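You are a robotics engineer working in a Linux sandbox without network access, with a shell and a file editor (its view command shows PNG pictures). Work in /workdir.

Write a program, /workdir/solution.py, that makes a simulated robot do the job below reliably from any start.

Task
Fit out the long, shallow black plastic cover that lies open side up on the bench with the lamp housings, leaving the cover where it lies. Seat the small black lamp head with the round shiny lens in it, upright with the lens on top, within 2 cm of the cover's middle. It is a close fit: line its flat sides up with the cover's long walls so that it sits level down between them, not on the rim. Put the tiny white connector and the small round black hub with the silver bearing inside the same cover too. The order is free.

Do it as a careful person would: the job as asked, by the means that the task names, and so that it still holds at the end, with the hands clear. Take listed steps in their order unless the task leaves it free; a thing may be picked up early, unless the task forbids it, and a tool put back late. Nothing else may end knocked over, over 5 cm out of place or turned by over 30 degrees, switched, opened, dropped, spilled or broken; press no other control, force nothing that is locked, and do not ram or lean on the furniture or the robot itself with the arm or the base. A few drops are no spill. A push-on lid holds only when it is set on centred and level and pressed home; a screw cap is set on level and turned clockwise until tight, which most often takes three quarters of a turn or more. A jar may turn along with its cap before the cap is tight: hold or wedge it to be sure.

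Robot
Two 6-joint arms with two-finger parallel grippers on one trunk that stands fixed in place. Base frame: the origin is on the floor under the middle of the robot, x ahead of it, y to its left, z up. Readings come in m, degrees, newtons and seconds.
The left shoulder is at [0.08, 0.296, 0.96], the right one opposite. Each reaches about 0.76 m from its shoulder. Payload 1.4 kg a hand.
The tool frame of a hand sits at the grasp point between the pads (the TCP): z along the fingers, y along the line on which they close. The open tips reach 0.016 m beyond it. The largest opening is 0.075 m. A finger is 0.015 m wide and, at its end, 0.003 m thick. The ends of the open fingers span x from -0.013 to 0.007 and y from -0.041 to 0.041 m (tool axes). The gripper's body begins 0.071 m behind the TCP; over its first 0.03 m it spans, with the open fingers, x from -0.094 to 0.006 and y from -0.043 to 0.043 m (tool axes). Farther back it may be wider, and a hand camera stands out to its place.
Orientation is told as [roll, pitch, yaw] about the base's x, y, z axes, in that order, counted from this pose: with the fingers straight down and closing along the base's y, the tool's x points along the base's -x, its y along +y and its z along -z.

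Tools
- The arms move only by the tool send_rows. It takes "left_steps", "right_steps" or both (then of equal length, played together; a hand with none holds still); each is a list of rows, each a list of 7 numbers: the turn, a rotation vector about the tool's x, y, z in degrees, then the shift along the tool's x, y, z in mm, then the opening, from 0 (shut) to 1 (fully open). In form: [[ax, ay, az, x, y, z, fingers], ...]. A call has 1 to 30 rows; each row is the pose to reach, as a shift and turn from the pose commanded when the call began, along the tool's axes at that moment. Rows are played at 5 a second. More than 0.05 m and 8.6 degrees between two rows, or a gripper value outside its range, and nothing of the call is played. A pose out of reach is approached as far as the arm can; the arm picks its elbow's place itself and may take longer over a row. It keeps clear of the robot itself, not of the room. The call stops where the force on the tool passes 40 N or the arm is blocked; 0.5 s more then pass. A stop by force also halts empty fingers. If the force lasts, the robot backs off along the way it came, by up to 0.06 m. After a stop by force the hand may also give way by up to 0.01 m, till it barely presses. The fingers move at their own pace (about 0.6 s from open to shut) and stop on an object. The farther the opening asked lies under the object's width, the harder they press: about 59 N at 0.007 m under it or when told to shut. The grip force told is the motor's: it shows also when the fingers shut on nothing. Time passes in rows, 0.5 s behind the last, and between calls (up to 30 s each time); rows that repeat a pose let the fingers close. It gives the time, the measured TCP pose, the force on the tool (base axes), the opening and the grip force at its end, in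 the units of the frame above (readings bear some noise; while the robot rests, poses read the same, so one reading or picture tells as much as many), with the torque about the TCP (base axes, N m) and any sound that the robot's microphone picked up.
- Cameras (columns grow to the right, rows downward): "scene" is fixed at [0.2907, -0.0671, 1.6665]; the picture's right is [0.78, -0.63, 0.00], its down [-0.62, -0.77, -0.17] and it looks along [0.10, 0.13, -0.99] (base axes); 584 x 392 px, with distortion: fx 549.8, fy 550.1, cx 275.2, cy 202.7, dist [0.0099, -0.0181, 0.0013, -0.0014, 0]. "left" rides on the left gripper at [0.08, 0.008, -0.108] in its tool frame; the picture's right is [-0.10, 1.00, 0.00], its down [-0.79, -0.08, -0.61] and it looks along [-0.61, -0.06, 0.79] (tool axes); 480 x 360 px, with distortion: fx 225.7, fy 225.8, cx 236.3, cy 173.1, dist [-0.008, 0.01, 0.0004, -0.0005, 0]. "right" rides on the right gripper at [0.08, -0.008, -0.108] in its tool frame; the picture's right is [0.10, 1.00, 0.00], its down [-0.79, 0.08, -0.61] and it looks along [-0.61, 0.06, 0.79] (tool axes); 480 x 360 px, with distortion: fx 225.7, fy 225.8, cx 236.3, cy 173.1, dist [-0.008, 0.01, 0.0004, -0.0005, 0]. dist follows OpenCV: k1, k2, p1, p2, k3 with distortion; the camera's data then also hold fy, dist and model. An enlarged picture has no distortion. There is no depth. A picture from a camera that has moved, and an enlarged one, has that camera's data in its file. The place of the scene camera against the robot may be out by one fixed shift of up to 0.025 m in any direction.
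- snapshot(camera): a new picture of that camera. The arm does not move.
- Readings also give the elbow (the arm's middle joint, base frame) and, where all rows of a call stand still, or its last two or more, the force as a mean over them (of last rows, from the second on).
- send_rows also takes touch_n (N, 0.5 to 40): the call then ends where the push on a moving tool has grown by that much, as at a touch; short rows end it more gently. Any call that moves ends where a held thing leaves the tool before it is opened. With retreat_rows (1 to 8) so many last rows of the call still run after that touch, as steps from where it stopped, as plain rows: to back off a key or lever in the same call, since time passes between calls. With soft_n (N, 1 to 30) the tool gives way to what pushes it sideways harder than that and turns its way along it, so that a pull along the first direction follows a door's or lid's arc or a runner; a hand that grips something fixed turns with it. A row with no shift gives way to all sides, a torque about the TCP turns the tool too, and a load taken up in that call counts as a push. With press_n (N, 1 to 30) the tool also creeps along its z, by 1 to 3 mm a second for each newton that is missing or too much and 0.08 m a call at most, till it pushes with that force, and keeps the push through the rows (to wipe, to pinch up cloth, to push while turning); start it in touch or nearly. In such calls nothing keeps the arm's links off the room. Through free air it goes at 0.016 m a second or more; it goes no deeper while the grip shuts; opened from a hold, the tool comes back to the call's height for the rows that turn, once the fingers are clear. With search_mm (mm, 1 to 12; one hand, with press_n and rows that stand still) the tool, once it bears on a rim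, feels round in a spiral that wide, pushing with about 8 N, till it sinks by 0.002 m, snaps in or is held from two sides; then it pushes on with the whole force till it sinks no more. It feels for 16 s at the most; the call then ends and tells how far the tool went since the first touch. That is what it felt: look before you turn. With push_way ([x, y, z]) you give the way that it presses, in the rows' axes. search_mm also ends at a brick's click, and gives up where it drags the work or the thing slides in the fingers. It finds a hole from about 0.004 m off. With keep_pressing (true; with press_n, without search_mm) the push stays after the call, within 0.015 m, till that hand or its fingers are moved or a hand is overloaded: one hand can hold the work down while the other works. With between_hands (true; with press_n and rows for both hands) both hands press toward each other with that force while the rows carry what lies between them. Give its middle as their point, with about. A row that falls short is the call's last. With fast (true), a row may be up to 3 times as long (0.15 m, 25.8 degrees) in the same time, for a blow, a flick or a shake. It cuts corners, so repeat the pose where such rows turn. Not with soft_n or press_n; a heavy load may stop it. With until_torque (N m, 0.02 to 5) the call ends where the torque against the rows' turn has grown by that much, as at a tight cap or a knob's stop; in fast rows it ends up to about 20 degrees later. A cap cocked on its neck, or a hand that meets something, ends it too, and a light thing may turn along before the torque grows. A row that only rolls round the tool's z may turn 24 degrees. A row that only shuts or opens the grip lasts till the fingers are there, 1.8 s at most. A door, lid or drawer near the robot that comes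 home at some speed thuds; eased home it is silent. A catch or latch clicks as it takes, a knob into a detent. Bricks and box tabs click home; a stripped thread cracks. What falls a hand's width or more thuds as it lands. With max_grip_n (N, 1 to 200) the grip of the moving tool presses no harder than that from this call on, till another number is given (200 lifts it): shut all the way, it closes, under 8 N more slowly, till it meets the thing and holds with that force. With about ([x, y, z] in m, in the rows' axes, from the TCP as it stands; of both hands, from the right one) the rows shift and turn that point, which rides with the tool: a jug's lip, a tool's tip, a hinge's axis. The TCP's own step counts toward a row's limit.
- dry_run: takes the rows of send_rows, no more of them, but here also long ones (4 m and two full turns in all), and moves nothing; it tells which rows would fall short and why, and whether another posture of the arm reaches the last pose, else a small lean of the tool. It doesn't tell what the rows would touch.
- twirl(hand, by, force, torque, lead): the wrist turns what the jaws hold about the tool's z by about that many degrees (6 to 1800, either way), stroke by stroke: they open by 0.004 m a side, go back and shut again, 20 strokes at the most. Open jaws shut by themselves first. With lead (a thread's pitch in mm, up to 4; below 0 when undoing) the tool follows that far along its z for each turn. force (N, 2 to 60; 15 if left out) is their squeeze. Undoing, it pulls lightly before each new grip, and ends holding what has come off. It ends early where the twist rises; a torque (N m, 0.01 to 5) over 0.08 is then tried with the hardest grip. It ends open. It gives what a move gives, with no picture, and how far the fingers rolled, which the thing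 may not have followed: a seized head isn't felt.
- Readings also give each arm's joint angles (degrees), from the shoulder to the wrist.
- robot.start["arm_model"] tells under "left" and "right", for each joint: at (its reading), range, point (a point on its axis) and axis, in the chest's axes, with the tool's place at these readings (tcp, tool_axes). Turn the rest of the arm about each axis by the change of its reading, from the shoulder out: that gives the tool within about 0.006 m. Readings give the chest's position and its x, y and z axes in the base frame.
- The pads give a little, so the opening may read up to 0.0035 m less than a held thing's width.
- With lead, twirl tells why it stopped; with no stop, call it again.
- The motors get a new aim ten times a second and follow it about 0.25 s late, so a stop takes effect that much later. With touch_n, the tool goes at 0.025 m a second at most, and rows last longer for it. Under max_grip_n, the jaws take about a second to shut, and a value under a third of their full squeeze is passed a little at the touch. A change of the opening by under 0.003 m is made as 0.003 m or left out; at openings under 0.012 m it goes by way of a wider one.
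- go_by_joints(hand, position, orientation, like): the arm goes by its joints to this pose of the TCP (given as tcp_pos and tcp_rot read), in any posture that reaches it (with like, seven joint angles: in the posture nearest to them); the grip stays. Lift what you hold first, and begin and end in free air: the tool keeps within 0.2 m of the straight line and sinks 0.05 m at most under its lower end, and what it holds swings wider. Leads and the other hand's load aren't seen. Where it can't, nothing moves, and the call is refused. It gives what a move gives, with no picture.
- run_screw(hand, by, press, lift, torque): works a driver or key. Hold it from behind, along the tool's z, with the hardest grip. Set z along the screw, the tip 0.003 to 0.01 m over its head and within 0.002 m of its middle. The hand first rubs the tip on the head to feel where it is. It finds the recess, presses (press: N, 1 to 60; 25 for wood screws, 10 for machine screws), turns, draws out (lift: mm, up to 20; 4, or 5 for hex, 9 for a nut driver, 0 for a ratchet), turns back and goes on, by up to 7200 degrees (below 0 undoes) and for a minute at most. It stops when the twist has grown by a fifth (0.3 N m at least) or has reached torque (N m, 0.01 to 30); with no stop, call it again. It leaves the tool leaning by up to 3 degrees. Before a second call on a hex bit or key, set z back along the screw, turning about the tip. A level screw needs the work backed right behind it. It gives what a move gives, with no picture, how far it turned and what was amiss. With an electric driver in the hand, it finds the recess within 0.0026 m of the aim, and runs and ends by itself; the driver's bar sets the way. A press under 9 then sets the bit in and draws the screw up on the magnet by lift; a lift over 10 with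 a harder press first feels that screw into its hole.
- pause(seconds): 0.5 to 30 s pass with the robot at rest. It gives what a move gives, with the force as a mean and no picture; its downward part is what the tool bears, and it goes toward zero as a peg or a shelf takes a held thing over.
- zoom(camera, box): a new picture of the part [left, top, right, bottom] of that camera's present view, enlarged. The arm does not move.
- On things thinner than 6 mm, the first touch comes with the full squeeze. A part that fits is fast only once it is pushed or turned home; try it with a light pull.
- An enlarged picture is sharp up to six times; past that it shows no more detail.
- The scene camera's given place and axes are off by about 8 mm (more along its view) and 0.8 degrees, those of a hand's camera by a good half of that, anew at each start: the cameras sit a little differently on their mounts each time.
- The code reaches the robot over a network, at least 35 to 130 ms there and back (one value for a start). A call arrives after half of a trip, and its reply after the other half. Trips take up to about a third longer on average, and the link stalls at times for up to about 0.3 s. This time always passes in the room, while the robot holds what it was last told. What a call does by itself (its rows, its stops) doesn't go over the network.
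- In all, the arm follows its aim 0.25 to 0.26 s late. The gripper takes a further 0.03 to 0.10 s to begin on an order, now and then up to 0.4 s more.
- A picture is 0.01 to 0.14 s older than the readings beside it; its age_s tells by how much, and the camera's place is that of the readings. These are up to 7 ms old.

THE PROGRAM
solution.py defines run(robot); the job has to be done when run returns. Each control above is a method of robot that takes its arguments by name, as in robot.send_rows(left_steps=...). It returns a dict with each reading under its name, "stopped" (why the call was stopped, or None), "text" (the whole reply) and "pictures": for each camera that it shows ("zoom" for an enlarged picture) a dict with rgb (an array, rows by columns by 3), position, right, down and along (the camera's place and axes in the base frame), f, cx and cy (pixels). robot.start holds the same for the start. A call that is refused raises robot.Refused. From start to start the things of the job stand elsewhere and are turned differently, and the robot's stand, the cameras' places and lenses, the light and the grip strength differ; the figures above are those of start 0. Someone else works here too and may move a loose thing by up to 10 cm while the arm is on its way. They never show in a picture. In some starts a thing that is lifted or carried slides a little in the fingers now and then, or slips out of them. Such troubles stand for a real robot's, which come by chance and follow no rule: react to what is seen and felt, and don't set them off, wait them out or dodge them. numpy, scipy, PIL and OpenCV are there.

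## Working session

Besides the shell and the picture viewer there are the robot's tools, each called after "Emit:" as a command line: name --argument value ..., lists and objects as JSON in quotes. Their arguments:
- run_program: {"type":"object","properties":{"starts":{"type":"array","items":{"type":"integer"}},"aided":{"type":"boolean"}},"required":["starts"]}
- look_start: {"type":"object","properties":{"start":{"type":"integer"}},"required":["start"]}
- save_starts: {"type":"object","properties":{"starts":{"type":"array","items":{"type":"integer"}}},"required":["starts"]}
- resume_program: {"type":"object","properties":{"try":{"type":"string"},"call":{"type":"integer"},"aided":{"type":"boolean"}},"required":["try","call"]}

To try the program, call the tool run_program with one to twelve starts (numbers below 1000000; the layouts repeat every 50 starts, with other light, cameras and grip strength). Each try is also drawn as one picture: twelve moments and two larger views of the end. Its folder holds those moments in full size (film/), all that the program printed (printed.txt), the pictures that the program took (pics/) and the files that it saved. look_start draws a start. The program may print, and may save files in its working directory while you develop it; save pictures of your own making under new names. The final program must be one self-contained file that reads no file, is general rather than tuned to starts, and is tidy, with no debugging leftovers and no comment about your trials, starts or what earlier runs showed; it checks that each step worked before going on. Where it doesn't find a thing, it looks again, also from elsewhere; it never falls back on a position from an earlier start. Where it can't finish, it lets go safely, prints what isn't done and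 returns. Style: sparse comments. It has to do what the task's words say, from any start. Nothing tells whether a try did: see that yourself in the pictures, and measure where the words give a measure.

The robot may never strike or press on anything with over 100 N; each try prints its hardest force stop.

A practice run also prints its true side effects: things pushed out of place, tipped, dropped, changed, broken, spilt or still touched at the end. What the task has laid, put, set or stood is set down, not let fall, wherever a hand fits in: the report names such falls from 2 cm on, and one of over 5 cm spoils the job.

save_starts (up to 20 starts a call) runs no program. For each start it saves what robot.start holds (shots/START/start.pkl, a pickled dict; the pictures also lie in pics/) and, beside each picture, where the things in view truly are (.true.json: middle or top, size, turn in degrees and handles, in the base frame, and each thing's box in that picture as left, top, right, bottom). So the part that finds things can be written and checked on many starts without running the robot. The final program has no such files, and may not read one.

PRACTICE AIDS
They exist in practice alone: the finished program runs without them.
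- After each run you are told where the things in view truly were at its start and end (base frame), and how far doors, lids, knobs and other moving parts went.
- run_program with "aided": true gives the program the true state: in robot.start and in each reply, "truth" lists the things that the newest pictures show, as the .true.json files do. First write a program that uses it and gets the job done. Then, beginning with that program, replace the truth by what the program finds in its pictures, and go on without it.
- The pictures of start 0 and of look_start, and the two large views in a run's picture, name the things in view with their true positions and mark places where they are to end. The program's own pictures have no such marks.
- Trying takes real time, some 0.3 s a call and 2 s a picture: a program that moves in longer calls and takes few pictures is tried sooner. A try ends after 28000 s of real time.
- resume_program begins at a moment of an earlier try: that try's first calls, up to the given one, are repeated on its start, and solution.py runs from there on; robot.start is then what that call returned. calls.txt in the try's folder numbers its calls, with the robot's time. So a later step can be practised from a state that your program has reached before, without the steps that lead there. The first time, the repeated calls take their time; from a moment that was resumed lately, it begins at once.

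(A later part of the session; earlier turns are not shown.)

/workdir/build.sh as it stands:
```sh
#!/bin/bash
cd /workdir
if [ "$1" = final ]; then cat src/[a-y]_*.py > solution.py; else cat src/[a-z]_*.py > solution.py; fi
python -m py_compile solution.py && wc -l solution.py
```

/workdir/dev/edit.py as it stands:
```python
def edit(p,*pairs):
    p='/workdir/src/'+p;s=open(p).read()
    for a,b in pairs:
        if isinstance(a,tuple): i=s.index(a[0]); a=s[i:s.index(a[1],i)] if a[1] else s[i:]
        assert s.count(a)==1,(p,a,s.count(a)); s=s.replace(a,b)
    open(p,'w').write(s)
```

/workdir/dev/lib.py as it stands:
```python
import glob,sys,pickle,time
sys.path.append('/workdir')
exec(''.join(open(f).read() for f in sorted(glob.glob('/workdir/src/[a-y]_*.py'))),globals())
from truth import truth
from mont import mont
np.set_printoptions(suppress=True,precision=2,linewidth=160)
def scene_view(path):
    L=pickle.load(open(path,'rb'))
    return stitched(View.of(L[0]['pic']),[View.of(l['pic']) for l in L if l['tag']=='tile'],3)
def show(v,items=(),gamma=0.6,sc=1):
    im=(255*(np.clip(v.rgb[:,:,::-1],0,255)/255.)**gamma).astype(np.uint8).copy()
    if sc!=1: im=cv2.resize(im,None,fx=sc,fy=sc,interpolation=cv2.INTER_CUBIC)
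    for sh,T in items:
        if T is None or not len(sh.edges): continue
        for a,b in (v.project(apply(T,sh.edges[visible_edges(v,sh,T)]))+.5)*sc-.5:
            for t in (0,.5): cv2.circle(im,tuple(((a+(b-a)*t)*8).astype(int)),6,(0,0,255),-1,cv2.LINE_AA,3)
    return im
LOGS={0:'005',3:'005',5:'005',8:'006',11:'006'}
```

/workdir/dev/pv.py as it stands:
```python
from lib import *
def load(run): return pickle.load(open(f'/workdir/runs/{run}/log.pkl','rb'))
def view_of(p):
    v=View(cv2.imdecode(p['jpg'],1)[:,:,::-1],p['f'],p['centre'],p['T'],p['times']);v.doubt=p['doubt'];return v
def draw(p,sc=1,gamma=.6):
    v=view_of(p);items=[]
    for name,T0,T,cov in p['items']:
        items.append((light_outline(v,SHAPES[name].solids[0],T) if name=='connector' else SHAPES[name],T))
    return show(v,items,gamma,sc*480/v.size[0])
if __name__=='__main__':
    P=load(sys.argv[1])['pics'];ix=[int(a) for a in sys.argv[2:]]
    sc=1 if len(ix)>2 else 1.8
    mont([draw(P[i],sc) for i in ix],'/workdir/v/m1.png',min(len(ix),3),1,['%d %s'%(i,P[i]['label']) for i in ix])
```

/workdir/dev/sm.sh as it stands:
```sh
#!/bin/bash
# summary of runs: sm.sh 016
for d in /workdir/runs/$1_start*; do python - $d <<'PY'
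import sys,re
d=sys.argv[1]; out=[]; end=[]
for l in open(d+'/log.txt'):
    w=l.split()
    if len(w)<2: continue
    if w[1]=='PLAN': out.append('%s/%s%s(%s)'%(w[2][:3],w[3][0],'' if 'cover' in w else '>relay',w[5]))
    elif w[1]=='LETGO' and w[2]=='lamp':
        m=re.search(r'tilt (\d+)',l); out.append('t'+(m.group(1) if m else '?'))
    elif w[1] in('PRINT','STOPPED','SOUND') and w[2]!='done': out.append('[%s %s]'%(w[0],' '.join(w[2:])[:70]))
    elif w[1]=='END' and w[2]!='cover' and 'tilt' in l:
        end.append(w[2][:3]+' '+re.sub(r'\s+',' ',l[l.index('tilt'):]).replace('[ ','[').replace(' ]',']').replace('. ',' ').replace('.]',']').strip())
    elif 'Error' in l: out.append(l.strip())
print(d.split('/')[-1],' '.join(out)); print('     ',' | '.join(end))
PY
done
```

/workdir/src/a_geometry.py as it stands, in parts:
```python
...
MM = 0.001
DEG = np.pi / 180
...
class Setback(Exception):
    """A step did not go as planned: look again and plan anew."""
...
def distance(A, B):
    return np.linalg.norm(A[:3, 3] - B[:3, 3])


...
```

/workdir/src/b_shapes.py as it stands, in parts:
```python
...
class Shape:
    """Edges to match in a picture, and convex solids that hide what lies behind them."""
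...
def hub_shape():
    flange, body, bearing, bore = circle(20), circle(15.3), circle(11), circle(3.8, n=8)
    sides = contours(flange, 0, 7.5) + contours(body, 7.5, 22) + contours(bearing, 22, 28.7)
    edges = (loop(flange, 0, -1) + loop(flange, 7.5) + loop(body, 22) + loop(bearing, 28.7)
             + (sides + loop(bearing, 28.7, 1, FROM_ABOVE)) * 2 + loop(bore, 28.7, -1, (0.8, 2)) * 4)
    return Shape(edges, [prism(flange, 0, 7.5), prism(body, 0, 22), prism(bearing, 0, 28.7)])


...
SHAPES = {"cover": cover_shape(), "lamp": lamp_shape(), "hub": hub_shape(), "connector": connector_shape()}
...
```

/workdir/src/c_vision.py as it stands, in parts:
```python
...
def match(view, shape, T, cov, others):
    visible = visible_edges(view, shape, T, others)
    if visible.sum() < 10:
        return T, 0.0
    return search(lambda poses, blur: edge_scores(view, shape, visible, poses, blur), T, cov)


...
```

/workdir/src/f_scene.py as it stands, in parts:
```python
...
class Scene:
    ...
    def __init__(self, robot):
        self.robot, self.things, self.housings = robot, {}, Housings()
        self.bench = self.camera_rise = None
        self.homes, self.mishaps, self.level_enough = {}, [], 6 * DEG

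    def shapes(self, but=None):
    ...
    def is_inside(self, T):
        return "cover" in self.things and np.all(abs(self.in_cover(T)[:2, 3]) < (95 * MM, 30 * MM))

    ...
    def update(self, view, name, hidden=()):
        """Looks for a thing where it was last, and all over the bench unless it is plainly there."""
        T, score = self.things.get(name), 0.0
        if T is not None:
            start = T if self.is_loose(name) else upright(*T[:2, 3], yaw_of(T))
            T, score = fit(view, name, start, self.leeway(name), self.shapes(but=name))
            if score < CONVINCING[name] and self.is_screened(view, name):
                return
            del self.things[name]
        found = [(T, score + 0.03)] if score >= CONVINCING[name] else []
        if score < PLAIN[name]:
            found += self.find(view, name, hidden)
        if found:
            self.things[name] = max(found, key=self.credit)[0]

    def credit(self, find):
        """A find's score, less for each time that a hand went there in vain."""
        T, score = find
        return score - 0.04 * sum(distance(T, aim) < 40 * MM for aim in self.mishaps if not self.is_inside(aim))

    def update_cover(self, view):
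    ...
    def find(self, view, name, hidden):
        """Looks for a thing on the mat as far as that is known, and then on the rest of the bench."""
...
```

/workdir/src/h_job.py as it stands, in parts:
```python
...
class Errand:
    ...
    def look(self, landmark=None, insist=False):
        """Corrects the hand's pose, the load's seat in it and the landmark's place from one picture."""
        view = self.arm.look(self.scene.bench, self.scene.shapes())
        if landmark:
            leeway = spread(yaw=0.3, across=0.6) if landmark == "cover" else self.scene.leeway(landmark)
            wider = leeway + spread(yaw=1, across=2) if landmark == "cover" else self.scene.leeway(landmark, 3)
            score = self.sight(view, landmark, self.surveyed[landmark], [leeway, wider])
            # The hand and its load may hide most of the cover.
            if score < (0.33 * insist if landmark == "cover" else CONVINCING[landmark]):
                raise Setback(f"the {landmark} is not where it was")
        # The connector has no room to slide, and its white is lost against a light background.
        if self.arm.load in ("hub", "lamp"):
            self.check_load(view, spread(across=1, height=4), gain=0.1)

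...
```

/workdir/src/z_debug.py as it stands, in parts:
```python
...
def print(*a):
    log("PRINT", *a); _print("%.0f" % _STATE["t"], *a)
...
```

```bash
cd /workdir && python - <<'E'
import sys; sys.path.append('dev'); from edit import edit
edit('f_scene.py',
('''            self.things[name] = max(found, key=self.credit)[0]

    def credit(self, find):
        """A find's score, less for each time that a hand went there in vain."""
        T, score = find
        return score - 0.04 * sum(distance(T, aim) < 40 * MM for aim in self.mishaps if not self.is_inside(aim))
''','''            self.things[name] = max(found, key=lambda find: find[1] - 0.05 * self.times_missed(name, find[0]))[0]

    def times_missed(self, name, T):
        return sum(distance(T, place) < 15 * MM for place in self.sought_in_vain[name])
'''),
('''        self.homes, self.mishaps, self.level_enough = {}, [], 6 * DEG
''','''        self.homes, self.level_enough = {}, 6 * DEG
        self.mishaps, self.sought_in_vain = [], {name: [] for name in SHAPES}
'''))
edit('h_job.py',
('''                raise Setback(f"the {landmark} is not where it was")
''','''                self.scene.sought_in_vain[landmark].append(self.surveyed[landmark])
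                raise Setback(f"the {landmark} is not where it was")
'''))
E
./build.sh; cd dev; cat > hubfit.py <<'E'
from lib import *
from pv import load, view_of
import re
old=hub_shape(); 
keep=np.linalg.norm(old.edges.mean(1)[:,:2],axis=1)>5*MM
for a in ('edges','signs','normals','seen'): setattr(old,a,getattr(old,a)[keep])
new=SHAPES['hub']
R=[]
for run in sys.argv[1:]:
    for k,p in enumerate(load(run)['pics']):
        if p['label'].startswith('hub'):
            v=view_of(p); name,T0,T,cov=p['items'][0]
            oth=[]
            for solids,W in p.get('others',[]):
                oth.append((Shape([],[s/MM for s in solids]),W))
            if np.sqrt(cov[3,3])<0.5*MM: continue
            a=match(v,old,T0,cov,oth); b=match(v,new,T0,cov,oth)
            R.append((a[1],b[1],distance(a[0],b[0])*1000,run,k))
A=np.array([r[:3] for r in R]); print(len(A)); 
for j in range(3): print(np.percentile(A[:,j],[0,2,10,25,50,75,90,100]))
print(np.percentile(A[:,1]-A[:,0],[0,2,10,25,50,75,90,100]))
print(sorted(R,key=lambda r:-r[2])[:5])
E
OMP_NUM_THREADS=1 timeout 500 python hubfit.py $(cd ../runs; ls -d 032_start* | grep -v 254) 031_start155 031_start137
```

```text
1748 solution.py
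205
[0.57 0.58 0.64 0.69 0.75 0.79 0.82 0.89]
[0.57 0.58 0.63 0.69 0.74 0.79 0.82 0.88]
[0.   0.   0.   0.   0.04 0.13 0.37 8.58]
[-0.1  -0.05 -0.02 -0.    0.    0.    0.    0.01]
[(np.float64(0.6223337100241852), np.float64(0.5806549635524827), np.float64(8.583561454275014), '032_start104', 23), (np.float64(0.6414207822414907), np.float64(0.5995456000296799), np.float64(6.517153899866496), '032_start227', 52), (np.float64(0.7223521190087521), np.float64(0.6698764408080208), np.float64(3.471219586098758), '032_start209', 39), (np.float64(0.6203584050290883), np.float64(0.6015511992937158), np.float64(1.7043118931582069), '032_start227', 57), (np.float64(0.731106445194968), np.float64(0.6331723883072807), np.float64(1.4576345736881544), '032_start262', 17)]
```

```bash
cd /workdir && sed -i 's/loop(bore, 28.7, -1, (0.8, 2))/loop(bore, 28.7, -1, (0.92, 2))/' src/b_shapes.py && ./build.sh && cd dev && OMP_NUM_THREADS=1 timeout 250 python hubfit.py $(cd ../runs; ls -d 032_start* | grep -v 254) 031_start155 031_start137; OMP_NUM_THREADS=1 timeout 320 python cross.py | grep "^('hub"
```

```text
1748 solution.py
205
[0.57 0.58 0.64 0.69 0.75 0.79 0.82 0.89]
[0.57 0.58 0.63 0.69 0.75 0.79 0.81 0.88]
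[0.   0.   0.   0.   0.03 0.11 0.31 6.52]
[-0.09 -0.05 -0.01 -0.    0.    0.    0.    0.06]
[(np.float64(0.6414207822414907), np.float64(0.5995456000296799), np.float64(6.517153899866496), '032_start227', 52), (np.float64(0.7223521190087521), np.float64(0.6698764408080208), np.float64(3.471219586098758), '032_start209', 39), (np.float64(0.6203584050290883), np.float64(0.6015511992937158), np.float64(1.7043118931582069), '032_start227', 57), (np.float64(0.6305603673720622), np.float64(0.6871922391435829), np.float64(1.5144451043945815), '032_start104', 25), (np.float64(0.7548354062195942), np.float64(0.7541787688060269), np.float64(1.2023505261161522), '032_start262', 39)]
('hub', 'connector') 30 [0.3  0.31 0.33 0.36 0.38 0.4  0.41] [(np.float64(0.39), '031_start129'), (np.float64(0.4), '031_start132'), (np.float64(0.41), '029_start33')]
('hub', 'hub') 70 [0.56 0.57 0.67 0.69 0.72 0.77 0.81] [(np.float64(0.56), '020_start3'), (np.float64(0.56), '029_start33'), (np.float64(0.57), '028_start7')]
('hub', 'other') 70 [0.25 0.26 0.31 0.34 0.4  0.43 0.51] [(np.float64(0.44), '020_start20'), (np.float64(0.44), '032_start262'), (np.float64(0.51), '032_start9')]
```

Emit:
run_program --starts '[254,304,305,306,307,310,314,316,319,323,329,331]' --aided true

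```text
start 254: the program ran to its end; ended at 249 s after 236 calls; force stops 0; side effects: none; picture: runs/033_start254/film.png
truly, at the start (base frame, m): lamp head middle [0.455, 0.007, 0.778], turned -143.0 degrees; black yoke cover middle [0.511, -0.134, 0.761], turned -145.0 degrees; dropped connector middle [0.425, -0.047, 0.753], turned 145.0 degrees; red-dot spindle hub middle [0.553, 0.22, 0.761], turned 45.0 degrees; insulating tape middle [0.347, 0.148, 0.759], turned 45.0 degrees; red-dot hub bearing middle [0.553, 0.22, 0.775], slid to 0.0 (shut 0.0, open 0.007); black lamp housing middle [0.678, 0.131, 0.845], turned 31.0 degrees
truly, at the end (base frame, m): lamp head middle [0.505, -0.133, 0.791], turned -145.0 degrees; black yoke cover middle [0.511, -0.134, 0.761], turned -145.0 degrees; dropped connector middle [0.54, -0.091, 0.757], turned 128.0 degrees; red-dot spindle hub middle [0.555, -0.12, 0.77], turned 49.0 degrees
truly, parts that move: red-dot hub bearing slides from 0 (shut) to 7 (open) mm: 0 at the start, 0 to 0 on the way, 0 at the end
248 done

start 304: the program ran to its end; ended at 237 s after 222 calls; force stops 0; side effects: none; picture: runs/033_start304/film.png
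truly, at the start (base frame, m): lamp head middle [0.455, 0.007, 0.778], turned -143.0 degrees; black yoke cover middle [0.511, -0.134, 0.761], turned -145.0 degrees; dropped connector middle [0.425, -0.047, 0.753], turned 145.0 degrees; red-dot spindle hub middle [0.553, 0.22, 0.761], turned 45.0 degrees; insulating tape middle [0.347, 0.148, 0.759], turned 45.0 degrees; red-dot hub bearing middle [0.553, 0.22, 0.775], slid to 0.0 (shut 0.0, open 0.007); black lamp housing middle [0.678, 0.131, 0.845], turned 31.0 degrees
truly, at the end (base frame, m): lamp head middle [0.505, -0.132, 0.791], turned -145.0 degrees; black yoke cover middle [0.511, -0.134, 0.761], turned -145.0 degrees; dropped connector middle [0.542, -0.093, 0.757], turned 127.0 degrees; red-dot spindle hub middle [0.555, -0.118, 0.771], turned 53.0 degrees
truly, parts that move: red-dot hub bearing slides from 0 (shut) to 7 (open) mm: 0 at the start, 0 to 0 on the way, 0 at the end
237 done

start 305: the program ran to its end; ended at 320 s after 292 calls; force stops 0; side effects: none; picture: runs/033_start305/film.png
truly, at the start (base frame, m): lamp head middle [0.439, 0.012, 0.778], turned 149.0 degrees; black yoke cover middle [0.582, -0.084, 0.761], turned 62.0 degrees; dropped connector middle [0.364, -0.018, 0.753], turned -56.0 degrees; red-dot spindle hub middle [0.586, 0.175, 0.761], turned 155.0 degrees; insulating tape middle [0.417, 0.148, 0.759], turned 45.0 degrees; red-dot hub bearing middle [0.586, 0.175, 0.775], slid to 0.0 (shut 0.0, open 0.007)
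truly, at the end (base frame, m): lamp head middle [0.579, -0.079, 0.791], turned 152.0 degrees; black yoke cover middle [0.582, -0.084, 0.761], turned 62.0 degrees; dropped connector middle [0.545, -0.119, 0.757], turned 155.0 degrees; red-dot spindle hub middle [0.573, -0.13, 0.77], turned -54.0 degrees
truly, parts that move: red-dot hub bearing slides from 0 (shut) to 7 (open) mm: 0 at the start, 0 to 0 on the way, 0 at the end
319 done

start 306: the program ran to its end; ended at 284 s after 278 calls; force stops 0; side effects: none; picture: runs/033_start306/film.png
truly, at the start (base frame, m): lamp head middle [0.376, 0.021, 0.778], turned -39.0 degrees; black yoke cover middle [0.471, -0.038, 0.761], turned -133.0 degrees; dropped connector middle [0.411, 0.07, 0.753], turned -179.0 degrees; red-dot spindle hub middle [0.61, 0.105, 0.761], turned 8.0 degrees; insulating tape middle [0.382, 0.184, 0.759], turned 45.0 degrees; red-dot hub bearing middle [0.61, 0.105, 0.775], slid to 0.0 (shut 0.0, open 0.007)
truly, at the end (base frame, m): lamp head middle [0.462, -0.039, 0.791], turned -42.0 degrees; black yoke cover middle [0.471, -0.038, 0.761], turned -133.0 degrees; dropped connector middle [0.518, -0.015, 0.757], turned 131.0 degrees; red-dot spindle hub middle [0.49, 0.004, 0.77], turned -84.0 degrees; black lamp housing middle [0.63, 0.564, 0.845], turned 55.0 degrees; insulating tape middle [0.382, 0.184, 0.759], turned 45.0 degrees
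truly, parts that move: red-dot hub bearing slides from 0 (shut) to 7 (open) mm: 0 at the start, 0 to 0 on the way, 0 at the end
283 done

start 307: the program ran to its end; ended at 241 s after 224 calls; force stops 0; side effects: none; picture: runs/033_start307/film.png
truly, at the start (base frame, m): lamp head middle [0.321, 0.052, 0.778], turned 136.0 degrees; black yoke cover middle [0.542, -0.032, 0.761], turned 65.0 degrees; dropped connector middle [0.413, -0.124, 0.753], turned -65.0 degrees; red-dot spindle hub middle [0.401, 0.197, 0.761], turned 17.0 degrees; red-dot hub bearing middle [0.401, 0.197, 0.775], slid to 0.0 (shut 0.0, open 0.007); insulating tape middle [0.346, 0.148, 0.759], turned 45.0 degrees; black lamp housing middle [0.677, 0.131, 0.845], turned 31.0 degrees; black lamp housing middle [0.594, 0.529, 0.845], turned 55.0 degrees
truly, at the end (base frame, m): lamp head middle [0.539, -0.024, 0.791], turned 154.0 degrees; black yoke cover middle [0.542, -0.032, 0.761], turned 64.0 degrees; dropped connector middle [0.505, -0.068, 0.757], turned -30.0 degrees; red-dot spindle hub middle [0.535, -0.078, 0.771], turned 38.0 degrees; black lamp housing middle [0.594, 0.529, 0.845], turned 55.0 degrees; insulating tape middle [0.346, 0.148, 0.759], turned 45.0 degrees
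truly, parts that move: red-dot hub bearing slides from 0 (shut) to 7 (open) mm: 0 at the start, 0 to 0 on the way, 0 at the end
240 done

start 310: the program ran to its end; ended at 270 s after 255 calls; force stops 0; side effects: none; picture: runs/033_start310/film.png
truly, at the start (base frame, m): lamp head middle [0.451, 0.075, 0.778], turned -25.0 degrees; black yoke cover middle [0.535, -0.064, 0.761], turned 98.0 degrees; dropped connector middle [0.338, -0.07, 0.752], turned -131.0 degrees; red-dot spindle hub middle [0.479, 0.168, 0.761], turned 166.0 degrees; insulating tape middle [0.347, 0.148, 0.759], turned 45.0 degrees; red-dot hub bearing middle [0.479, 0.168, 0.775], slid to 0.0 (shut 0.0, open 0.007); black lamp housing middle [0.678, 0.131, 0.845], turned 31.0 degrees; black lamp housing middle [0.595, 0.529, 0.845], turned 55.0 degrees
truly, at the end (base frame, m): lamp head middle [0.529, -0.06, 0.791], turned -82.0 degrees; black yoke cover middle [0.535, -0.064, 0.761], turned 98.0 degrees; dropped connector middle [0.529, -0.115, 0.757], turned -176.0 degrees; red-dot spindle hub middle [0.554, -0.106, 0.771], turned 122.0 degrees
truly, parts that move: red-dot hub bearing slides from 0 (shut) to 7 (open) mm: 0 at the start, 0 to 0 on the way, 0 at the end
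143 the hub is not where it was
269 done

start 314: the program ran to its end; ended at 262 s after 240 calls; force stops 0; side effects: none; picture: runs/033_start314/film.png
truly, at the start (base frame, m): lamp head middle [0.403, 0.024, 0.778], turned -6.0 degrees; black yoke cover middle [0.552, 0.01, 0.761], turned 137.0 degrees; dropped connector middle [0.38, -0.079, 0.753], turned 149.0 degrees; red-dot spindle hub middle [0.45, 0.149, 0.761], turned 17.0 degrees; insulating tape middle [0.347, 0.148, 0.759], turned 45.0 degrees; red-dot hub bearing middle [0.45, 0.149, 0.775], slid to 0.0 (shut 0.0, open 0.007); black lamp housing middle [0.678, 0.131, 0.845], turned 31.0 degrees
truly, at the end (base frame, m): lamp head middle [0.545, 0.009, 0.791], turned 47.0 degrees; black yoke cover middle [0.552, 0.01, 0.761], turned 137.0 degrees; dropped connector middle [0.576, -0.036, 0.757], turned -138.0 degrees; red-dot spindle hub middle [0.592, -0.01, 0.771], turned 10.0 degrees
truly, parts that move: red-dot hub bearing slides from 0 (shut) to 7 (open) mm: 0 at the start, 0 to 0 on the way, 0 at the end
193 the lamp is not where it was
262 done

start 316: the program ran to its end; ended at 297 s after 275 calls; force stops 0; side effects: none; picture: runs/033_start316/film.png
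truly, at the start (base frame, m): lamp head middle [0.464, 0.103, 0.778], turned 118.0 degrees; black yoke cover middle [0.588, -0.045, 0.761], turned -105.0 degrees; dropped connector middle [0.393, -0.058, 0.752], turned 12.0 degrees; red-dot spindle hub middle [0.561, 0.147, 0.761], turned -59.0 degrees; insulating tape middle [0.382, 0.184, 0.759], turned 45.0 degrees; red-dot hub bearing middle [0.561, 0.147, 0.775], slid to 0.0 (shut 0.0, open 0.007); black lamp housing middle [0.713, 0.167, 0.845], turned 31.0 degrees
truly, at the end (base frame, m): lamp head middle [0.58, -0.051, 0.791], turned 167.0 degrees; black yoke cover middle [0.586, -0.045, 0.761], turned -104.0 degrees; dropped connector middle [0.565, -0.066, 0.757], turned -18.0 degrees; red-dot spindle hub middle [0.583, -0.001, 0.77], turned -43.0 degrees; black lamp housing middle [0.63, 0.564, 0.845], turned 55.0 degrees; insulating tape middle [0.382, 0.184, 0.759], turned 45.0 degrees
truly, parts that move: red-dot hub bearing slides from 0 (shut) to 7 (open) mm: 0 at the start, 0 to 0 on the way, 0 at the end
106 the connector is not in the hand
297 done

start 319: the program ran to its end; ended at 256 s after 255 calls; force stops 0; side effects: none; picture: runs/033_start319/film.png
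truly, at the start (base frame, m): lamp head middle [0.301, 0.008, 0.778], turned -103.0 degrees; black yoke cover middle [0.561, -0.06, 0.761], turned 89.0 degrees; dropped connector middle [0.429, -0.148, 0.753], turned 113.0 degrees; red-dot spindle hub middle [0.468, 0.209, 0.761], turned -153.0 degrees; insulating tape middle [0.347, 0.148, 0.759], turned 45.0 degrees; red-dot hub bearing middle [0.468, 0.209, 0.775], slid to 0.0 (shut 0.0, open 0.007)
truly, at the end (base frame, m): lamp head middle [0.554, -0.058, 0.791], turned -91.0 degrees; black yoke cover middle [0.559, -0.06, 0.761], turned 89.0 degrees; dropped connector middle [0.543, -0.107, 0.757], turned 173.0 degrees; red-dot spindle hub middle [0.573, -0.106, 0.77], turned 145.0 degrees; black lamp housing middle [0.595, 0.529, 0.845], turned 55.0 degrees
truly, parts that move: red-dot hub bearing slides from 0 (shut) to 7 (open) mm: 0 at the start, 0 to 0 on the way, 0 at the end
255 done

start 323: the program ran to its end; ended at 277 s after 258 calls; force stops 0; side effects: none; picture: runs/033_start323/film.png
truly, at the start (base frame, m): lamp head middle [0.308, 0.101, 0.778], turned 20.0 degrees; black yoke cover middle [0.541, 0.008, 0.761], turned 59.0 degrees; dropped connector middle [0.41, 0.015, 0.753], turned 150.0 degrees; red-dot spindle hub middle [0.506, 0.296, 0.761], turned -98.0 degrees; insulating tape middle [0.347, 0.219, 0.759], turned 45.0 degrees; red-dot hub bearing middle [0.506, 0.296, 0.775], slid to 0.0 (shut 0.0, open 0.007); black lamp housing middle [0.678, 0.202, 0.845], turned 31.0 degrees
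truly, at the end (base frame, m): lamp head middle [0.543, 0.018, 0.791], turned -34.0 degrees; black yoke cover middle [0.541, 0.008, 0.761], turned 59.0 degrees; dropped connector middle [0.505, -0.025, 0.757], turned 152.0 degrees; red-dot spindle hub middle [0.531, -0.036, 0.77], turned -84.0 degrees; black lamp housing middle [0.595, 0.6, 0.845], turned 55.0 degrees; insulating tape middle [0.347, 0.219, 0.759], turned 45.0 degrees
truly, parts that move: red-dot hub bearing slides from 0 (shut) to 7 (open) mm: 0 at the start, 0 to 0 on the way, 0 at the end
140 the hub is not where it was
276 done

start 329: the program ran to its end; ended at 250 s after 223 calls; force stops 0; side effects: none; picture: runs/033_start329/film.png
truly, at the start (base frame, m): lamp head middle [0.51, 0.046, 0.778], turned -54.0 degrees; black yoke cover middle [0.583, -0.016, 0.761], turned -139.0 degrees; dropped connector middle [0.482, -0.017, 0.753], turned 101.0 degrees; red-dot spindle hub middle [0.512, 0.16, 0.761], turned 145.0 degrees; insulating tape middle [0.417, 0.148, 0.759], turned 45.0 degrees; red-dot hub bearing middle [0.512, 0.16, 0.775], slid to 0.0 (shut 0.0, open 0.007)
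truly, at the end (base frame, m): lamp head middle [0.574, -0.015, 0.791], turned -49.0 degrees; black yoke cover middle [0.583, -0.015, 0.761], turned -139.0 degrees; dropped connector middle [0.607, 0.031, 0.757], turned 140.0 degrees; red-dot spindle hub middle [0.624, 0.002, 0.771], turned 136.0 degrees; black lamp housing middle [0.665, 0.529, 0.845], turned 55.0 degrees; insulating tape middle [0.417, 0.148, 0.759], turned 45.0 degrees
truly, parts that move: red-dot hub bearing slides from 0 (shut) to 7 (open) mm: 0 at the start, 0 to 0 on the way, 0 at the end
249 done

start 331: the program ran to its end; ended at 284 s after 237 calls; force stops 0; side effects: none; picture: runs/033_start331/film.png
truly, at the start (base frame, m): lamp head middle [0.468, -0.061, 0.778], turned -145.0 degrees; black yoke cover middle [0.637, -0.009, 0.761], turned 173.0 degrees; dropped connector middle [0.426, -0.02, 0.753], turned 171.0 degrees; red-dot spindle hub middle [0.553, 0.143, 0.761], turned 76.0 degrees; insulating tape middle [0.417, 0.148, 0.759], turned 45.0 degrees; red-dot hub bearing middle [0.553, 0.143, 0.775], slid to 0.0 (shut 0.0, open 0.007)
truly, at the end (base frame, m): lamp head middle [0.635, -0.004, 0.791], turned -96.0 degrees; black yoke cover middle [0.637, -0.009, 0.761], turned 173.0 degrees; dropped connector middle [0.611, -0.025, 0.757], turned 104.0 degrees; red-dot spindle hub middle [0.683, -0.004, 0.771], turned 98.0 degrees
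truly, parts that move: red-dot hub bearing slides from 0 (shut) to 7 (open) mm: 0 at the start, 0 to 0 on the way, 0 at the end
283 done
```

```bash
cd /workdir; dev/sm.sh 033 | cut -c1-210; python dev/slides.py 032 033 | tail -20
```

```text
033_start254 con/r(4.4) hub/l(7.3) lam/r(0.9) t1
      con tilt 0 z [4 10] rel [-48.4 -18.6 7] | hub tilt 18 z [2 39] rel [-44.1 13.8 20] | lam tilt 1 z [12 69] rel [4.3 -4.3 41]
033_start304 con/r(4.6) hub/l(6.6) lam/r(0.8) t3
      con tilt 0 z [4 10] rel [-48.9 -15.8 7] | hub tilt 19 z [2 39] rel [-45.2 12.1 21] | lam tilt 3 z [11 70] rel [3.8 -5.1 41]
033_start305 con/r(1.6) hub/l>relay(1.2) hub/r(1.5) lam/r(1.7) t4
      con tilt 0 z [4 10] rel [-48.3 16.2 7] | hub tilt 17 z [2 39] rel [-44.8 -13.6 20] | lam tilt 4 z [11 71] rel [3 5 41]
033_start306 con/l(2.7) hub/l(2.2) lam/r(1.0) t17 lam/r(0.9) t5
      con tilt 0 z [4 10] rel [-48.9 18.7 7] | hub tilt 18 z [1 39] rel [-43.7 -14.7 20] | lam tilt 5 z [10 71] rel [6.9 -5.9 41]
033_start307 con/r(2.1) hub/l(1.6) lam/r(1.8) t5
      con tilt 0 z [4 10] rel [-48.6 17.5 7] | hub tilt 18 z [2 39] rel [-44.4 -13.9 21] | lam tilt 5 z [10 71] rel [5.9 6.2 41]
033_start310 con/r(2.3) hub/r(3.3) [142.7 the hub is not where it was] hub/l(4.0) lam/l(2.2) t3
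      con tilt 0 z [4 10] rel [-49.7 13 7] | hub tilt 18 z [2 39] rel [-44.2 -13 21] | lam tilt 3 z [11 70] rel [4.8 5.4 41]
033_start314 con/r(2.6) hub/r(3.2) lam/l(1.5) [193.2 the lamp is not where it was] lam/l(1.6) t5
      con tilt 0 z [4 10] rel [-48.9 17.3 7] | hub tilt 18 z [2 40] rel [-42.9 -12.7 21] | lam tilt 5 z [10 71] rel [4.4 5.5 41]
033_start316 con/r(5.0) [106.2 stopped in row 4 (right hand): the held thing left the tool; the comma] [106.2 the connector is not in the hand] con/r(4.3) hub/l(1.7) lam/r(2.7) t3
      con tilt 0 z [4 10] rel [25.5 -15.3 7] | hub tilt 17 z [2 39] rel [-42 -13.6 20] | lam tilt 3 z [11 70] rel [7.3 -4.4 41]
033_start319 con/r(1.7) hub/r(3.6) lam/r(2.6) t5
      con tilt 0 z [4 10] rel [-47.3 15.2 7] | hub tilt 17 z [2 39] rel [-45.7 -14.8 20] | lam tilt 6 z [10 71] rel [1.9 5 41]
033_start323 con/r(1.8) hub/l(1.4) [140.0 the hub is not where it was] hub/l(1.3) lam/r(1.7) t3
      con tilt 0 z [4 10] rel [-46.8 13.9 7] | hub tilt 17 z [1 39] rel [-42.9 -14.1 20] | lam tilt 3 z [11 71] rel [9.6 3.4 41]
033_start329 con/l(7.5) hub/l(2.5) lam/r(1.8) t7
      con tilt 0 z [4 10] rel [-48.3 -19 7] | hub tilt 18 z [4 38] rel [-42.1 14.1 21] | lam tilt 7 z [10 72] rel [6.8 -5.9 41]
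033_start331 hub/l(5.0) con/l(11.4) lam/l(3.2) t3
      con tilt 0 z [4 10] rel [23.9 19 7] | hub tilt 21 z [2 40] rel [-45 -10.6 21] | lam tilt 3 z [11 70] rel [2.6 -4.7 41]
032_start185 215.3 lamp k 5 #54 still 0.50 slid 0.75 err before -6.4 after 0.9 tilt 2
032_start209 171.9 hub k 6 #38 still 0.64 slid 0.67 err before 8.3 after 0.3 tilt 1
032_start235 174.2 hub k 8 #41 still 0.68 slid 0.58 err before 8.5 after 0.4 tilt 0
032_start289 212.3 lamp k 2 #57 still 0.56 slid 0.73 err before -5.2 after 0.3 tilt 2
033_start306 205.6 lamp k 3 #55 still 0.40 slid 0.64 err before -17.1 after 1.3 tilt 5
033_start307 156.2 hub k 5 #31 still 0.67 slid 0.74 err before 8.0 after -1.4 tilt 1
033_start316 220.7 hub k 8 #52 still 0.57 slid 0.63 err before 7.8 after -0.2 tilt 2
033_start319 180.6 hub k 12 #59 still 0.66 slid 0.60 err before 7.9 after -0.2 tilt 1
033_start323 184.0 hub k 5 #35 still 0.52 slid 0.46 err before 6.5 after -1.5 tilt 0
033_start329 223.4 lamp k 4 #65 still 0.51 slid 0.56 err before 24.0 after 0.0 tilt 1
033_start331 255.9 lamp k 6 #63 still 0.63 slid 0.75 err before -6.3 after -0.2 tilt 1
lamp 330 still pct [0.52 0.58 0.6  0.61 0.64 0.68 0.73 0.78] best [0.6  0.61 0.61 0.64 0.66 0.7  0.74 0.79]
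   carry 71 [0.61 0.61 0.63 0.66 0.7  0.73 0.76 0.79]
hub 263 still pct [0.56 0.58 0.59 0.61 0.63 0.67 0.73 0.8 ] best [0.6  0.6  0.61 0.62 0.64 0.68 0.74 0.81]
   carry 72 [0.61 0.61 0.61 0.63 0.64 0.68 0.74 0.81]
```

Emit:
run_program --starts '[350,351,352,353,358,361,363,365,367,368,370,371]' --aided true

```text
start 350: the program ran to its end; ended at 318 s after 261 calls; force stops 0; side effects: none; picture: runs/034_start350/film.png
truly, at the start (base frame, m): lamp head middle [0.399, 0.064, 0.778], turned -99.0 degrees; black yoke cover middle [0.616, 0.008, 0.761], turned 133.0 degrees; dropped connector middle [0.316, 0.04, 0.753], turned 118.0 degrees; red-dot spindle hub middle [0.489, 0.156, 0.761], turned 139.0 degrees; insulating tape middle [0.382, 0.184, 0.759], turned 45.0 degrees; red-dot hub bearing middle [0.489, 0.156, 0.775], slid to 0.0 (shut 0.0, open 0.007); black lamp housing middle [0.713, 0.167, 0.845], turned 31.0 degrees
truly, at the end (base frame, m): lamp head middle [0.608, 0.005, 0.791], turned -138.0 degrees; black yoke cover middle [0.614, 0.006, 0.761], turned 132.0 degrees; red-dot spindle hub middle [0.636, -0.038, 0.772], turned 164.0 degrees; insulating tape middle [0.382, 0.184, 0.759], turned 45.0 degrees
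truly, parts that move: red-dot hub bearing slides from 0 (shut) to 7 (open) mm: 0 at the start, 0 to 0 on the way, 0 at the end
86 the connector is not where it was
317 done

start 351: the program ran to its end; ended at 353 s after 354 calls; force stops 0; side effects: none; picture: runs/034_start351/film.png
truly, at the start (base frame, m): lamp head middle [0.377, -0.009, 0.778], turned -47.0 degrees; black yoke cover middle [0.567, -0.079, 0.761], turned 22.0 degrees; dropped connector middle [0.451, -0.153, 0.753], turned -54.0 degrees; red-dot spindle hub middle [0.506, 0.194, 0.761], turned -50.0 degrees; insulating tape middle [0.347, 0.148, 0.759], turned 45.0 degrees; red-dot hub bearing middle [0.506, 0.194, 0.775], slid to 0.0 (shut 0.0, open 0.007); black lamp housing middle [0.678, 0.131, 0.845], turned 31.0 degrees
truly, at the end (base frame, m): lamp head middle [0.573, -0.071, 0.791], turned -68.0 degrees; black yoke cover middle [0.567, -0.079, 0.761], turned 22.0 degrees; dropped connector middle [0.516, -0.082, 0.757], turned 96.0 degrees; red-dot spindle hub middle [0.529, -0.11, 0.77], turned -51.0 degrees
truly, parts that move: red-dot hub bearing slides from 0 (shut) to 7 (open) mm: 0 at the start, 0 to 0 on the way, 0 at the end
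78 the connector is not where it was
352 done

start 352: the program ran to its end; ended at 241 s after 233 calls; force stops 0; side effects: none; picture: runs/034_start352/film.png
truly, at the start (base frame, m): lamp head middle [0.484, 0.062, 0.778], turned -147.0 degrees; black yoke cover middle [0.522, -0.102, 0.761], turned 82.0 degrees; dropped connector middle [0.326, 0.04, 0.753], turned 156.0 degrees; red-dot spindle hub middle [0.506, 0.175, 0.761], turned 112.0 degrees; insulating tape middle [0.346, 0.148, 0.759], turned 45.0 degrees; red-dot hub bearing middle [0.506, 0.175, 0.775], slid to 0.0 (shut 0.0, open 0.007); black lamp housing middle [0.677, 0.131, 0.845], turned 31.0 degrees
truly, at the end (base frame, m): lamp head middle [0.516, -0.094, 0.791], turned -97.0 degrees; black yoke cover middle [0.521, -0.102, 0.761], turned 83.0 degrees; dropped connector middle [0.5, -0.148, 0.757], turned 169.0 degrees; red-dot spindle hub middle [0.53, -0.146, 0.77], turned 69.0 degrees; black lamp housing middle [0.594, 0.529, 0.845], turned 55.0 degrees
truly, parts that move: red-dot hub bearing slides from 0 (shut) to 7 (open) mm: 0 at the start, 0 to 0 on the way, 0 at the end
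241 done

start 353: the program ran to its end; ended at 230 s after 220 calls; force stops 0; side effects: none; picture: runs/034_start353/film.png
truly, at the start (base frame, m): lamp head middle [0.354, 0.021, 0.778], turned -138.0 degrees; black yoke cover middle [0.518, -0.105, 0.761], turned -105.0 degrees; dropped connector middle [0.366, -0.102, 0.752], turned 163.0 degrees; red-dot spindle hub middle [0.468, 0.168, 0.761], turned 171.0 degrees; insulating tape middle [0.347, 0.148, 0.759], turned 45.0 degrees; red-dot hub bearing middle [0.468, 0.168, 0.775], slid to 0.0 (shut 0.0, open 0.007); black lamp housing middle [0.678, 0.131, 0.845], turned 31.0 degrees
truly, at the end (base frame, m): lamp head middle [0.51, -0.107, 0.791], turned -105.0 degrees; black yoke cover middle [0.516, -0.104, 0.761], turned -105.0 degrees; dropped connector middle [0.514, -0.054, 0.757], turned 160.0 degrees; red-dot spindle hub middle [0.541, -0.065, 0.77], turned -160.0 degrees; black lamp housing middle [0.595, 0.529, 0.845], turned 55.0 degrees
truly, parts that move: red-dot hub bearing slides from 0 (shut) to 7 (open) mm: 0 at the start, 0 to 0 on the way, 0 at the end
230 done

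start 358: the program ran to its end; ended at 241 s after 231 calls; force stops 0; side effects: none; picture: runs/034_start358/film.png
truly, at the start (base frame, m): lamp head middle [0.344, -0.009, 0.778], turned -144.0 degrees; black yoke cover middle [0.527, -0.082, 0.761], turned 25.0 degrees; dropped connector middle [0.4, -0.048, 0.753], turned -13.0 degrees; red-dot spindle hub middle [0.446, 0.105, 0.761], turned 25.0 degrees; insulating tape middle [0.347, 0.148, 0.759], turned 45.0 degrees; red-dot hub bearing middle [0.446, 0.105, 0.775], slid to 0.0 (shut 0.0, open 0.007); black lamp housing middle [0.678, 0.131, 0.845], turned 31.0 degrees
truly, at the end (base frame, m): lamp head middle [0.529, -0.075, 0.791], turned -154.0 degrees; black yoke cover middle [0.527, -0.081, 0.761], turned 25.0 degrees; dropped connector middle [0.474, -0.085, 0.757], turned 103.0 degrees; red-dot spindle hub middle [0.491, -0.113, 0.77], turned -24.0 degrees; black lamp housing middle [0.595, 0.529, 0.845], turned 55.0 degrees
truly, parts that move: red-dot hub bearing slides from 0 (shut) to 7 (open) mm: 0 at the start, 0 to 0 on the way, 0 at the end
240 done

start 361: the program ran to its end; ended at 289 s after 287 calls; force stops 0; side effects: none; picture: runs/034_start361/film.png
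truly, at the start (base frame, m): lamp head middle [0.431, 0.083, 0.778], turned 56.0 degrees; black yoke cover middle [0.513, -0.084, 0.761], turned 136.0 degrees; dropped connector middle [0.347, -0.09, 0.75], turned 26.0 degrees; red-dot spindle hub middle [0.503, 0.056, 0.761], turned 37.0 degrees; insulating tape middle [0.347, 0.148, 0.759], turned 45.0 degrees; red-dot hub bearing middle [0.503, 0.056, 0.775], slid to 0.0 (shut 0.0, open 0.007); black lamp housing middle [0.678, 0.131, 0.845], turned 31.0 degrees
truly, at the end (base frame, m): lamp head middle [0.501, -0.083, 0.791], turned -44.0 degrees; black yoke cover middle [0.512, -0.085, 0.761], turned 136.0 degrees; dropped connector middle [0.537, -0.128, 0.757], turned 49.0 degrees; red-dot spindle hub middle [0.551, -0.103, 0.77], turned 32.0 degrees
truly, parts that move: red-dot hub bearing slides from 0 (shut) to 7 (open) mm: 0 at the start, 0 to 0 on the way, 0 at the end
288 done

start 363: the program ran to its end; ended at 303 s after 287 calls; force stops 0; side effects: none; picture: runs/034_start363/film.png
truly, at the start (base frame, m): lamp head middle [0.367, -0.011, 0.778], turned -103.0 degrees; black yoke cover middle [0.62, -0.115, 0.761], turned -128.0 degrees; dropped connector middle [0.552, 0.023, 0.753], turned -132.0 degrees; red-dot spindle hub middle [0.569, 0.218, 0.761], turned -113.0 degrees; insulating tape middle [0.417, 0.148, 0.759], turned 45.0 degrees; red-dot hub bearing middle [0.569, 0.218, 0.775], slid to 0.0 (shut 0.0, open 0.007)
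truly, at the end (base frame, m): lamp head middle [0.613, -0.114, 0.791], turned -129.0 degrees; black yoke cover middle [0.619, -0.114, 0.761], turned -129.0 degrees; red-dot spindle hub middle [0.637, -0.07, 0.77], turned 166.0 degrees; insulating tape middle [0.417, 0.148, 0.759], turned 45.0 degrees
truly, parts that move: red-dot hub bearing slides from 0 (shut) to 7 (open) mm: 0 at the start, 0 to 0 on the way, 0 at the end
302 done

start 365: the program ran to its end; ended at 247 s after 240 calls; force stops 0; side effects: none; picture: runs/034_start365/film.png
truly, at the start (base frame, m): lamp head middle [0.537, 0.065, 0.778], turned 117.0 degrees; black yoke cover middle [0.52, -0.091, 0.761], turned 50.0 degrees; dropped connector middle [0.476, -0.039, 0.753], turned 169.0 degrees; red-dot spindle hub middle [0.671, 0.009, 0.761], turned -41.0 degrees; insulating tape middle [0.417, 0.148, 0.759], turned 45.0 degrees; red-dot hub bearing middle [0.671, 0.009, 0.775], slid to 0.0 (shut 0.0, open 0.007); black lamp housing middle [0.748, 0.131, 0.845], turned 31.0 degrees
truly, at the end (base frame, m): lamp head middle [0.525, -0.079, 0.791], turned 142.0 degrees; black yoke cover middle [0.52, -0.09, 0.761], turned 50.0 degrees; dropped connector middle [0.477, -0.119, 0.757], turned 142.0 degrees; red-dot spindle hub middle [0.504, -0.132, 0.77], turned -107.0 degrees; black lamp housing middle [0.665, 0.529, 0.845], turned 55.0 degrees
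truly, parts that move: red-dot hub bearing slides from 0 (shut) to 7 (open) mm: 0 at the start, 0 to 0 on the way, 0 at the end
247 done

start 367: the program ran to its end; ended at 255 s after 221 calls; force stops 0; side effects: none; picture: runs/034_start367/film.png
truly, at the start (base frame, m): lamp head middle [0.393, 0.041, 0.778], turned 131.0 degrees; black yoke cover middle [0.481, -0.11, 0.761], turned -132.0 degrees; dropped connector middle [0.377, -0.077, 0.753], turned 154.0 degrees; red-dot spindle hub middle [0.474, 0.128, 0.761], turned -90.0 degrees; insulating tape middle [0.347, 0.148, 0.759], turned 45.0 degrees; red-dot hub bearing middle [0.474, 0.128, 0.775], slid to 0.0 (shut 0.0, open 0.007); black lamp housing middle [0.678, 0.131, 0.845], turned 31.0 degrees
truly, at the end (base frame, m): lamp head middle [0.472, -0.111, 0.791], turned 138.0 degrees; black yoke cover middle [0.481, -0.11, 0.761], turned -132.0 degrees; dropped connector middle [0.504, -0.067, 0.757], turned 130.0 degrees; red-dot spindle hub middle [0.52, -0.088, 0.77], turned -59.0 degrees; black lamp housing middle [0.595, 0.529, 0.845], turned 55.0 degrees
truly, parts that move: red-dot hub bearing slides from 0 (shut) to 7 (open) mm: 0 at the start, 0 to 0 on the way, 0 at the end
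254 done

start 368: the program ran to its end; ended at 265 s after 241 calls; force stops 0; side effects: none; picture: runs/034_start368/film.png
truly, at the start (base frame, m): lamp head middle [0.309, 0.052, 0.778], turned -158.0 degrees; black yoke cover middle [0.515, -0.115, 0.761], turned 14.0 degrees; dropped connector middle [0.358, -0.053, 0.753], turned 5.0 degrees; red-dot spindle hub middle [0.419, 0.087, 0.761], turned -67.0 degrees; insulating tape middle [0.347, 0.148, 0.759], turned 45.0 degrees; red-dot hub bearing middle [0.419, 0.087, 0.775], slid to 0.0 (shut 0.0, open 0.007); black lamp housing middle [0.678, 0.131, 0.845], turned 31.0 degrees
truly, at the end (base frame, m): lamp head middle [0.526, -0.12, 0.791], turned 104.0 degrees; black yoke cover middle [0.516, -0.116, 0.761], turned 14.0 degrees; dropped connector middle [0.465, -0.108, 0.757], turned 82.0 degrees; red-dot spindle hub middle [0.477, -0.141, 0.77], turned -152.0 degrees; black lamp housing middle [0.595, 0.529, 0.845], turned 55.0 degrees
truly, parts that move: red-dot hub bearing slides from 0 (shut) to 7 (open) mm: 0 at the start, 0 to 0 on the way, 0 at the end
264 done

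start 370: the program ran to its end; ended at 357 s after 372 calls; force stops 0; side effects: none; picture: runs/034_start370/film.png
truly, at the start (base frame, m): lamp head middle [0.385, 0.048, 0.778], turned 53.0 degrees; black yoke cover middle [0.6, -0.077, 0.761], turned 45.0 degrees; dropped connector middle [0.515, -0.008, 0.753], turned -102.0 degrees; red-dot spindle hub middle [0.466, 0.093, 0.761], turned -150.0 degrees; insulating tape middle [0.347, 0.148, 0.759], turned 45.0 degrees; red-dot hub bearing middle [0.466, 0.093, 0.775], slid to 0.0 (shut 0.0, open 0.007); black lamp housing middle [0.678, 0.131, 0.845], turned 31.0 degrees
truly, at the end (base frame, m): lamp head middle [0.603, -0.065, 0.791], turned 43.0 degrees; black yoke cover middle [0.599, -0.076, 0.761], turned 44.0 degrees; dropped connector middle [0.574, -0.119, 0.757], turned 133.0 degrees; red-dot spindle hub middle [0.56, -0.095, 0.77], turned 133.0 degrees; black lamp housing middle [0.595, 0.529, 0.845], turned 55.0 degrees; insulating tape middle [0.347, 0.148, 0.759], turned 45.0 degrees
truly, parts that move: red-dot hub bearing slides from 0 (shut) to 7 (open) mm: 0 at the start, 0 to 0 on the way, 0 at the end
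152 the hub is not where it was
356 done

start 371: the program ran to its end; ended at 235 s after 231 calls; force stops 0; side effects: none; picture: runs/034_start371/film.png
truly, at the start (base frame, m): lamp head middle [0.337, 0.021, 0.778], turned 166.0 degrees; black yoke cover middle [0.568, -0.049, 0.761], turned 111.0 degrees; dropped connector middle [0.444, -0.161, 0.753], turned -118.0 degrees; red-dot spindle hub middle [0.434, 0.228, 0.761], turned -143.0 degrees; insulating tape middle [0.347, 0.148, 0.759], turned 45.0 degrees; red-dot hub bearing middle [0.434, 0.228, 0.775], slid to 0.0 (shut 0.0, open 0.007); black lamp housing middle [0.678, 0.131, 0.845], turned 31.0 degrees
truly, at the end (base frame, m): lamp head middle [0.561, -0.047, 0.791], turned -159.0 degrees; black yoke cover middle [0.567, -0.049, 0.761], turned 111.0 degrees; dropped connector middle [0.572, -0.098, 0.757], turned -158.0 degrees; red-dot spindle hub middle [0.596, -0.086, 0.77], turned -173.0 degrees; black lamp housing middle [0.595, 0.529, 0.845], turned 55.0 degrees; insulating tape middle [0.347, 0.148, 0.759], turned 45.0 degrees
truly, parts that move: red-dot hub bearing slides from 0 (shut) to 7 (open) mm: 0 at the start, 0 to 0 on the way, 0 at the end
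234 done
```

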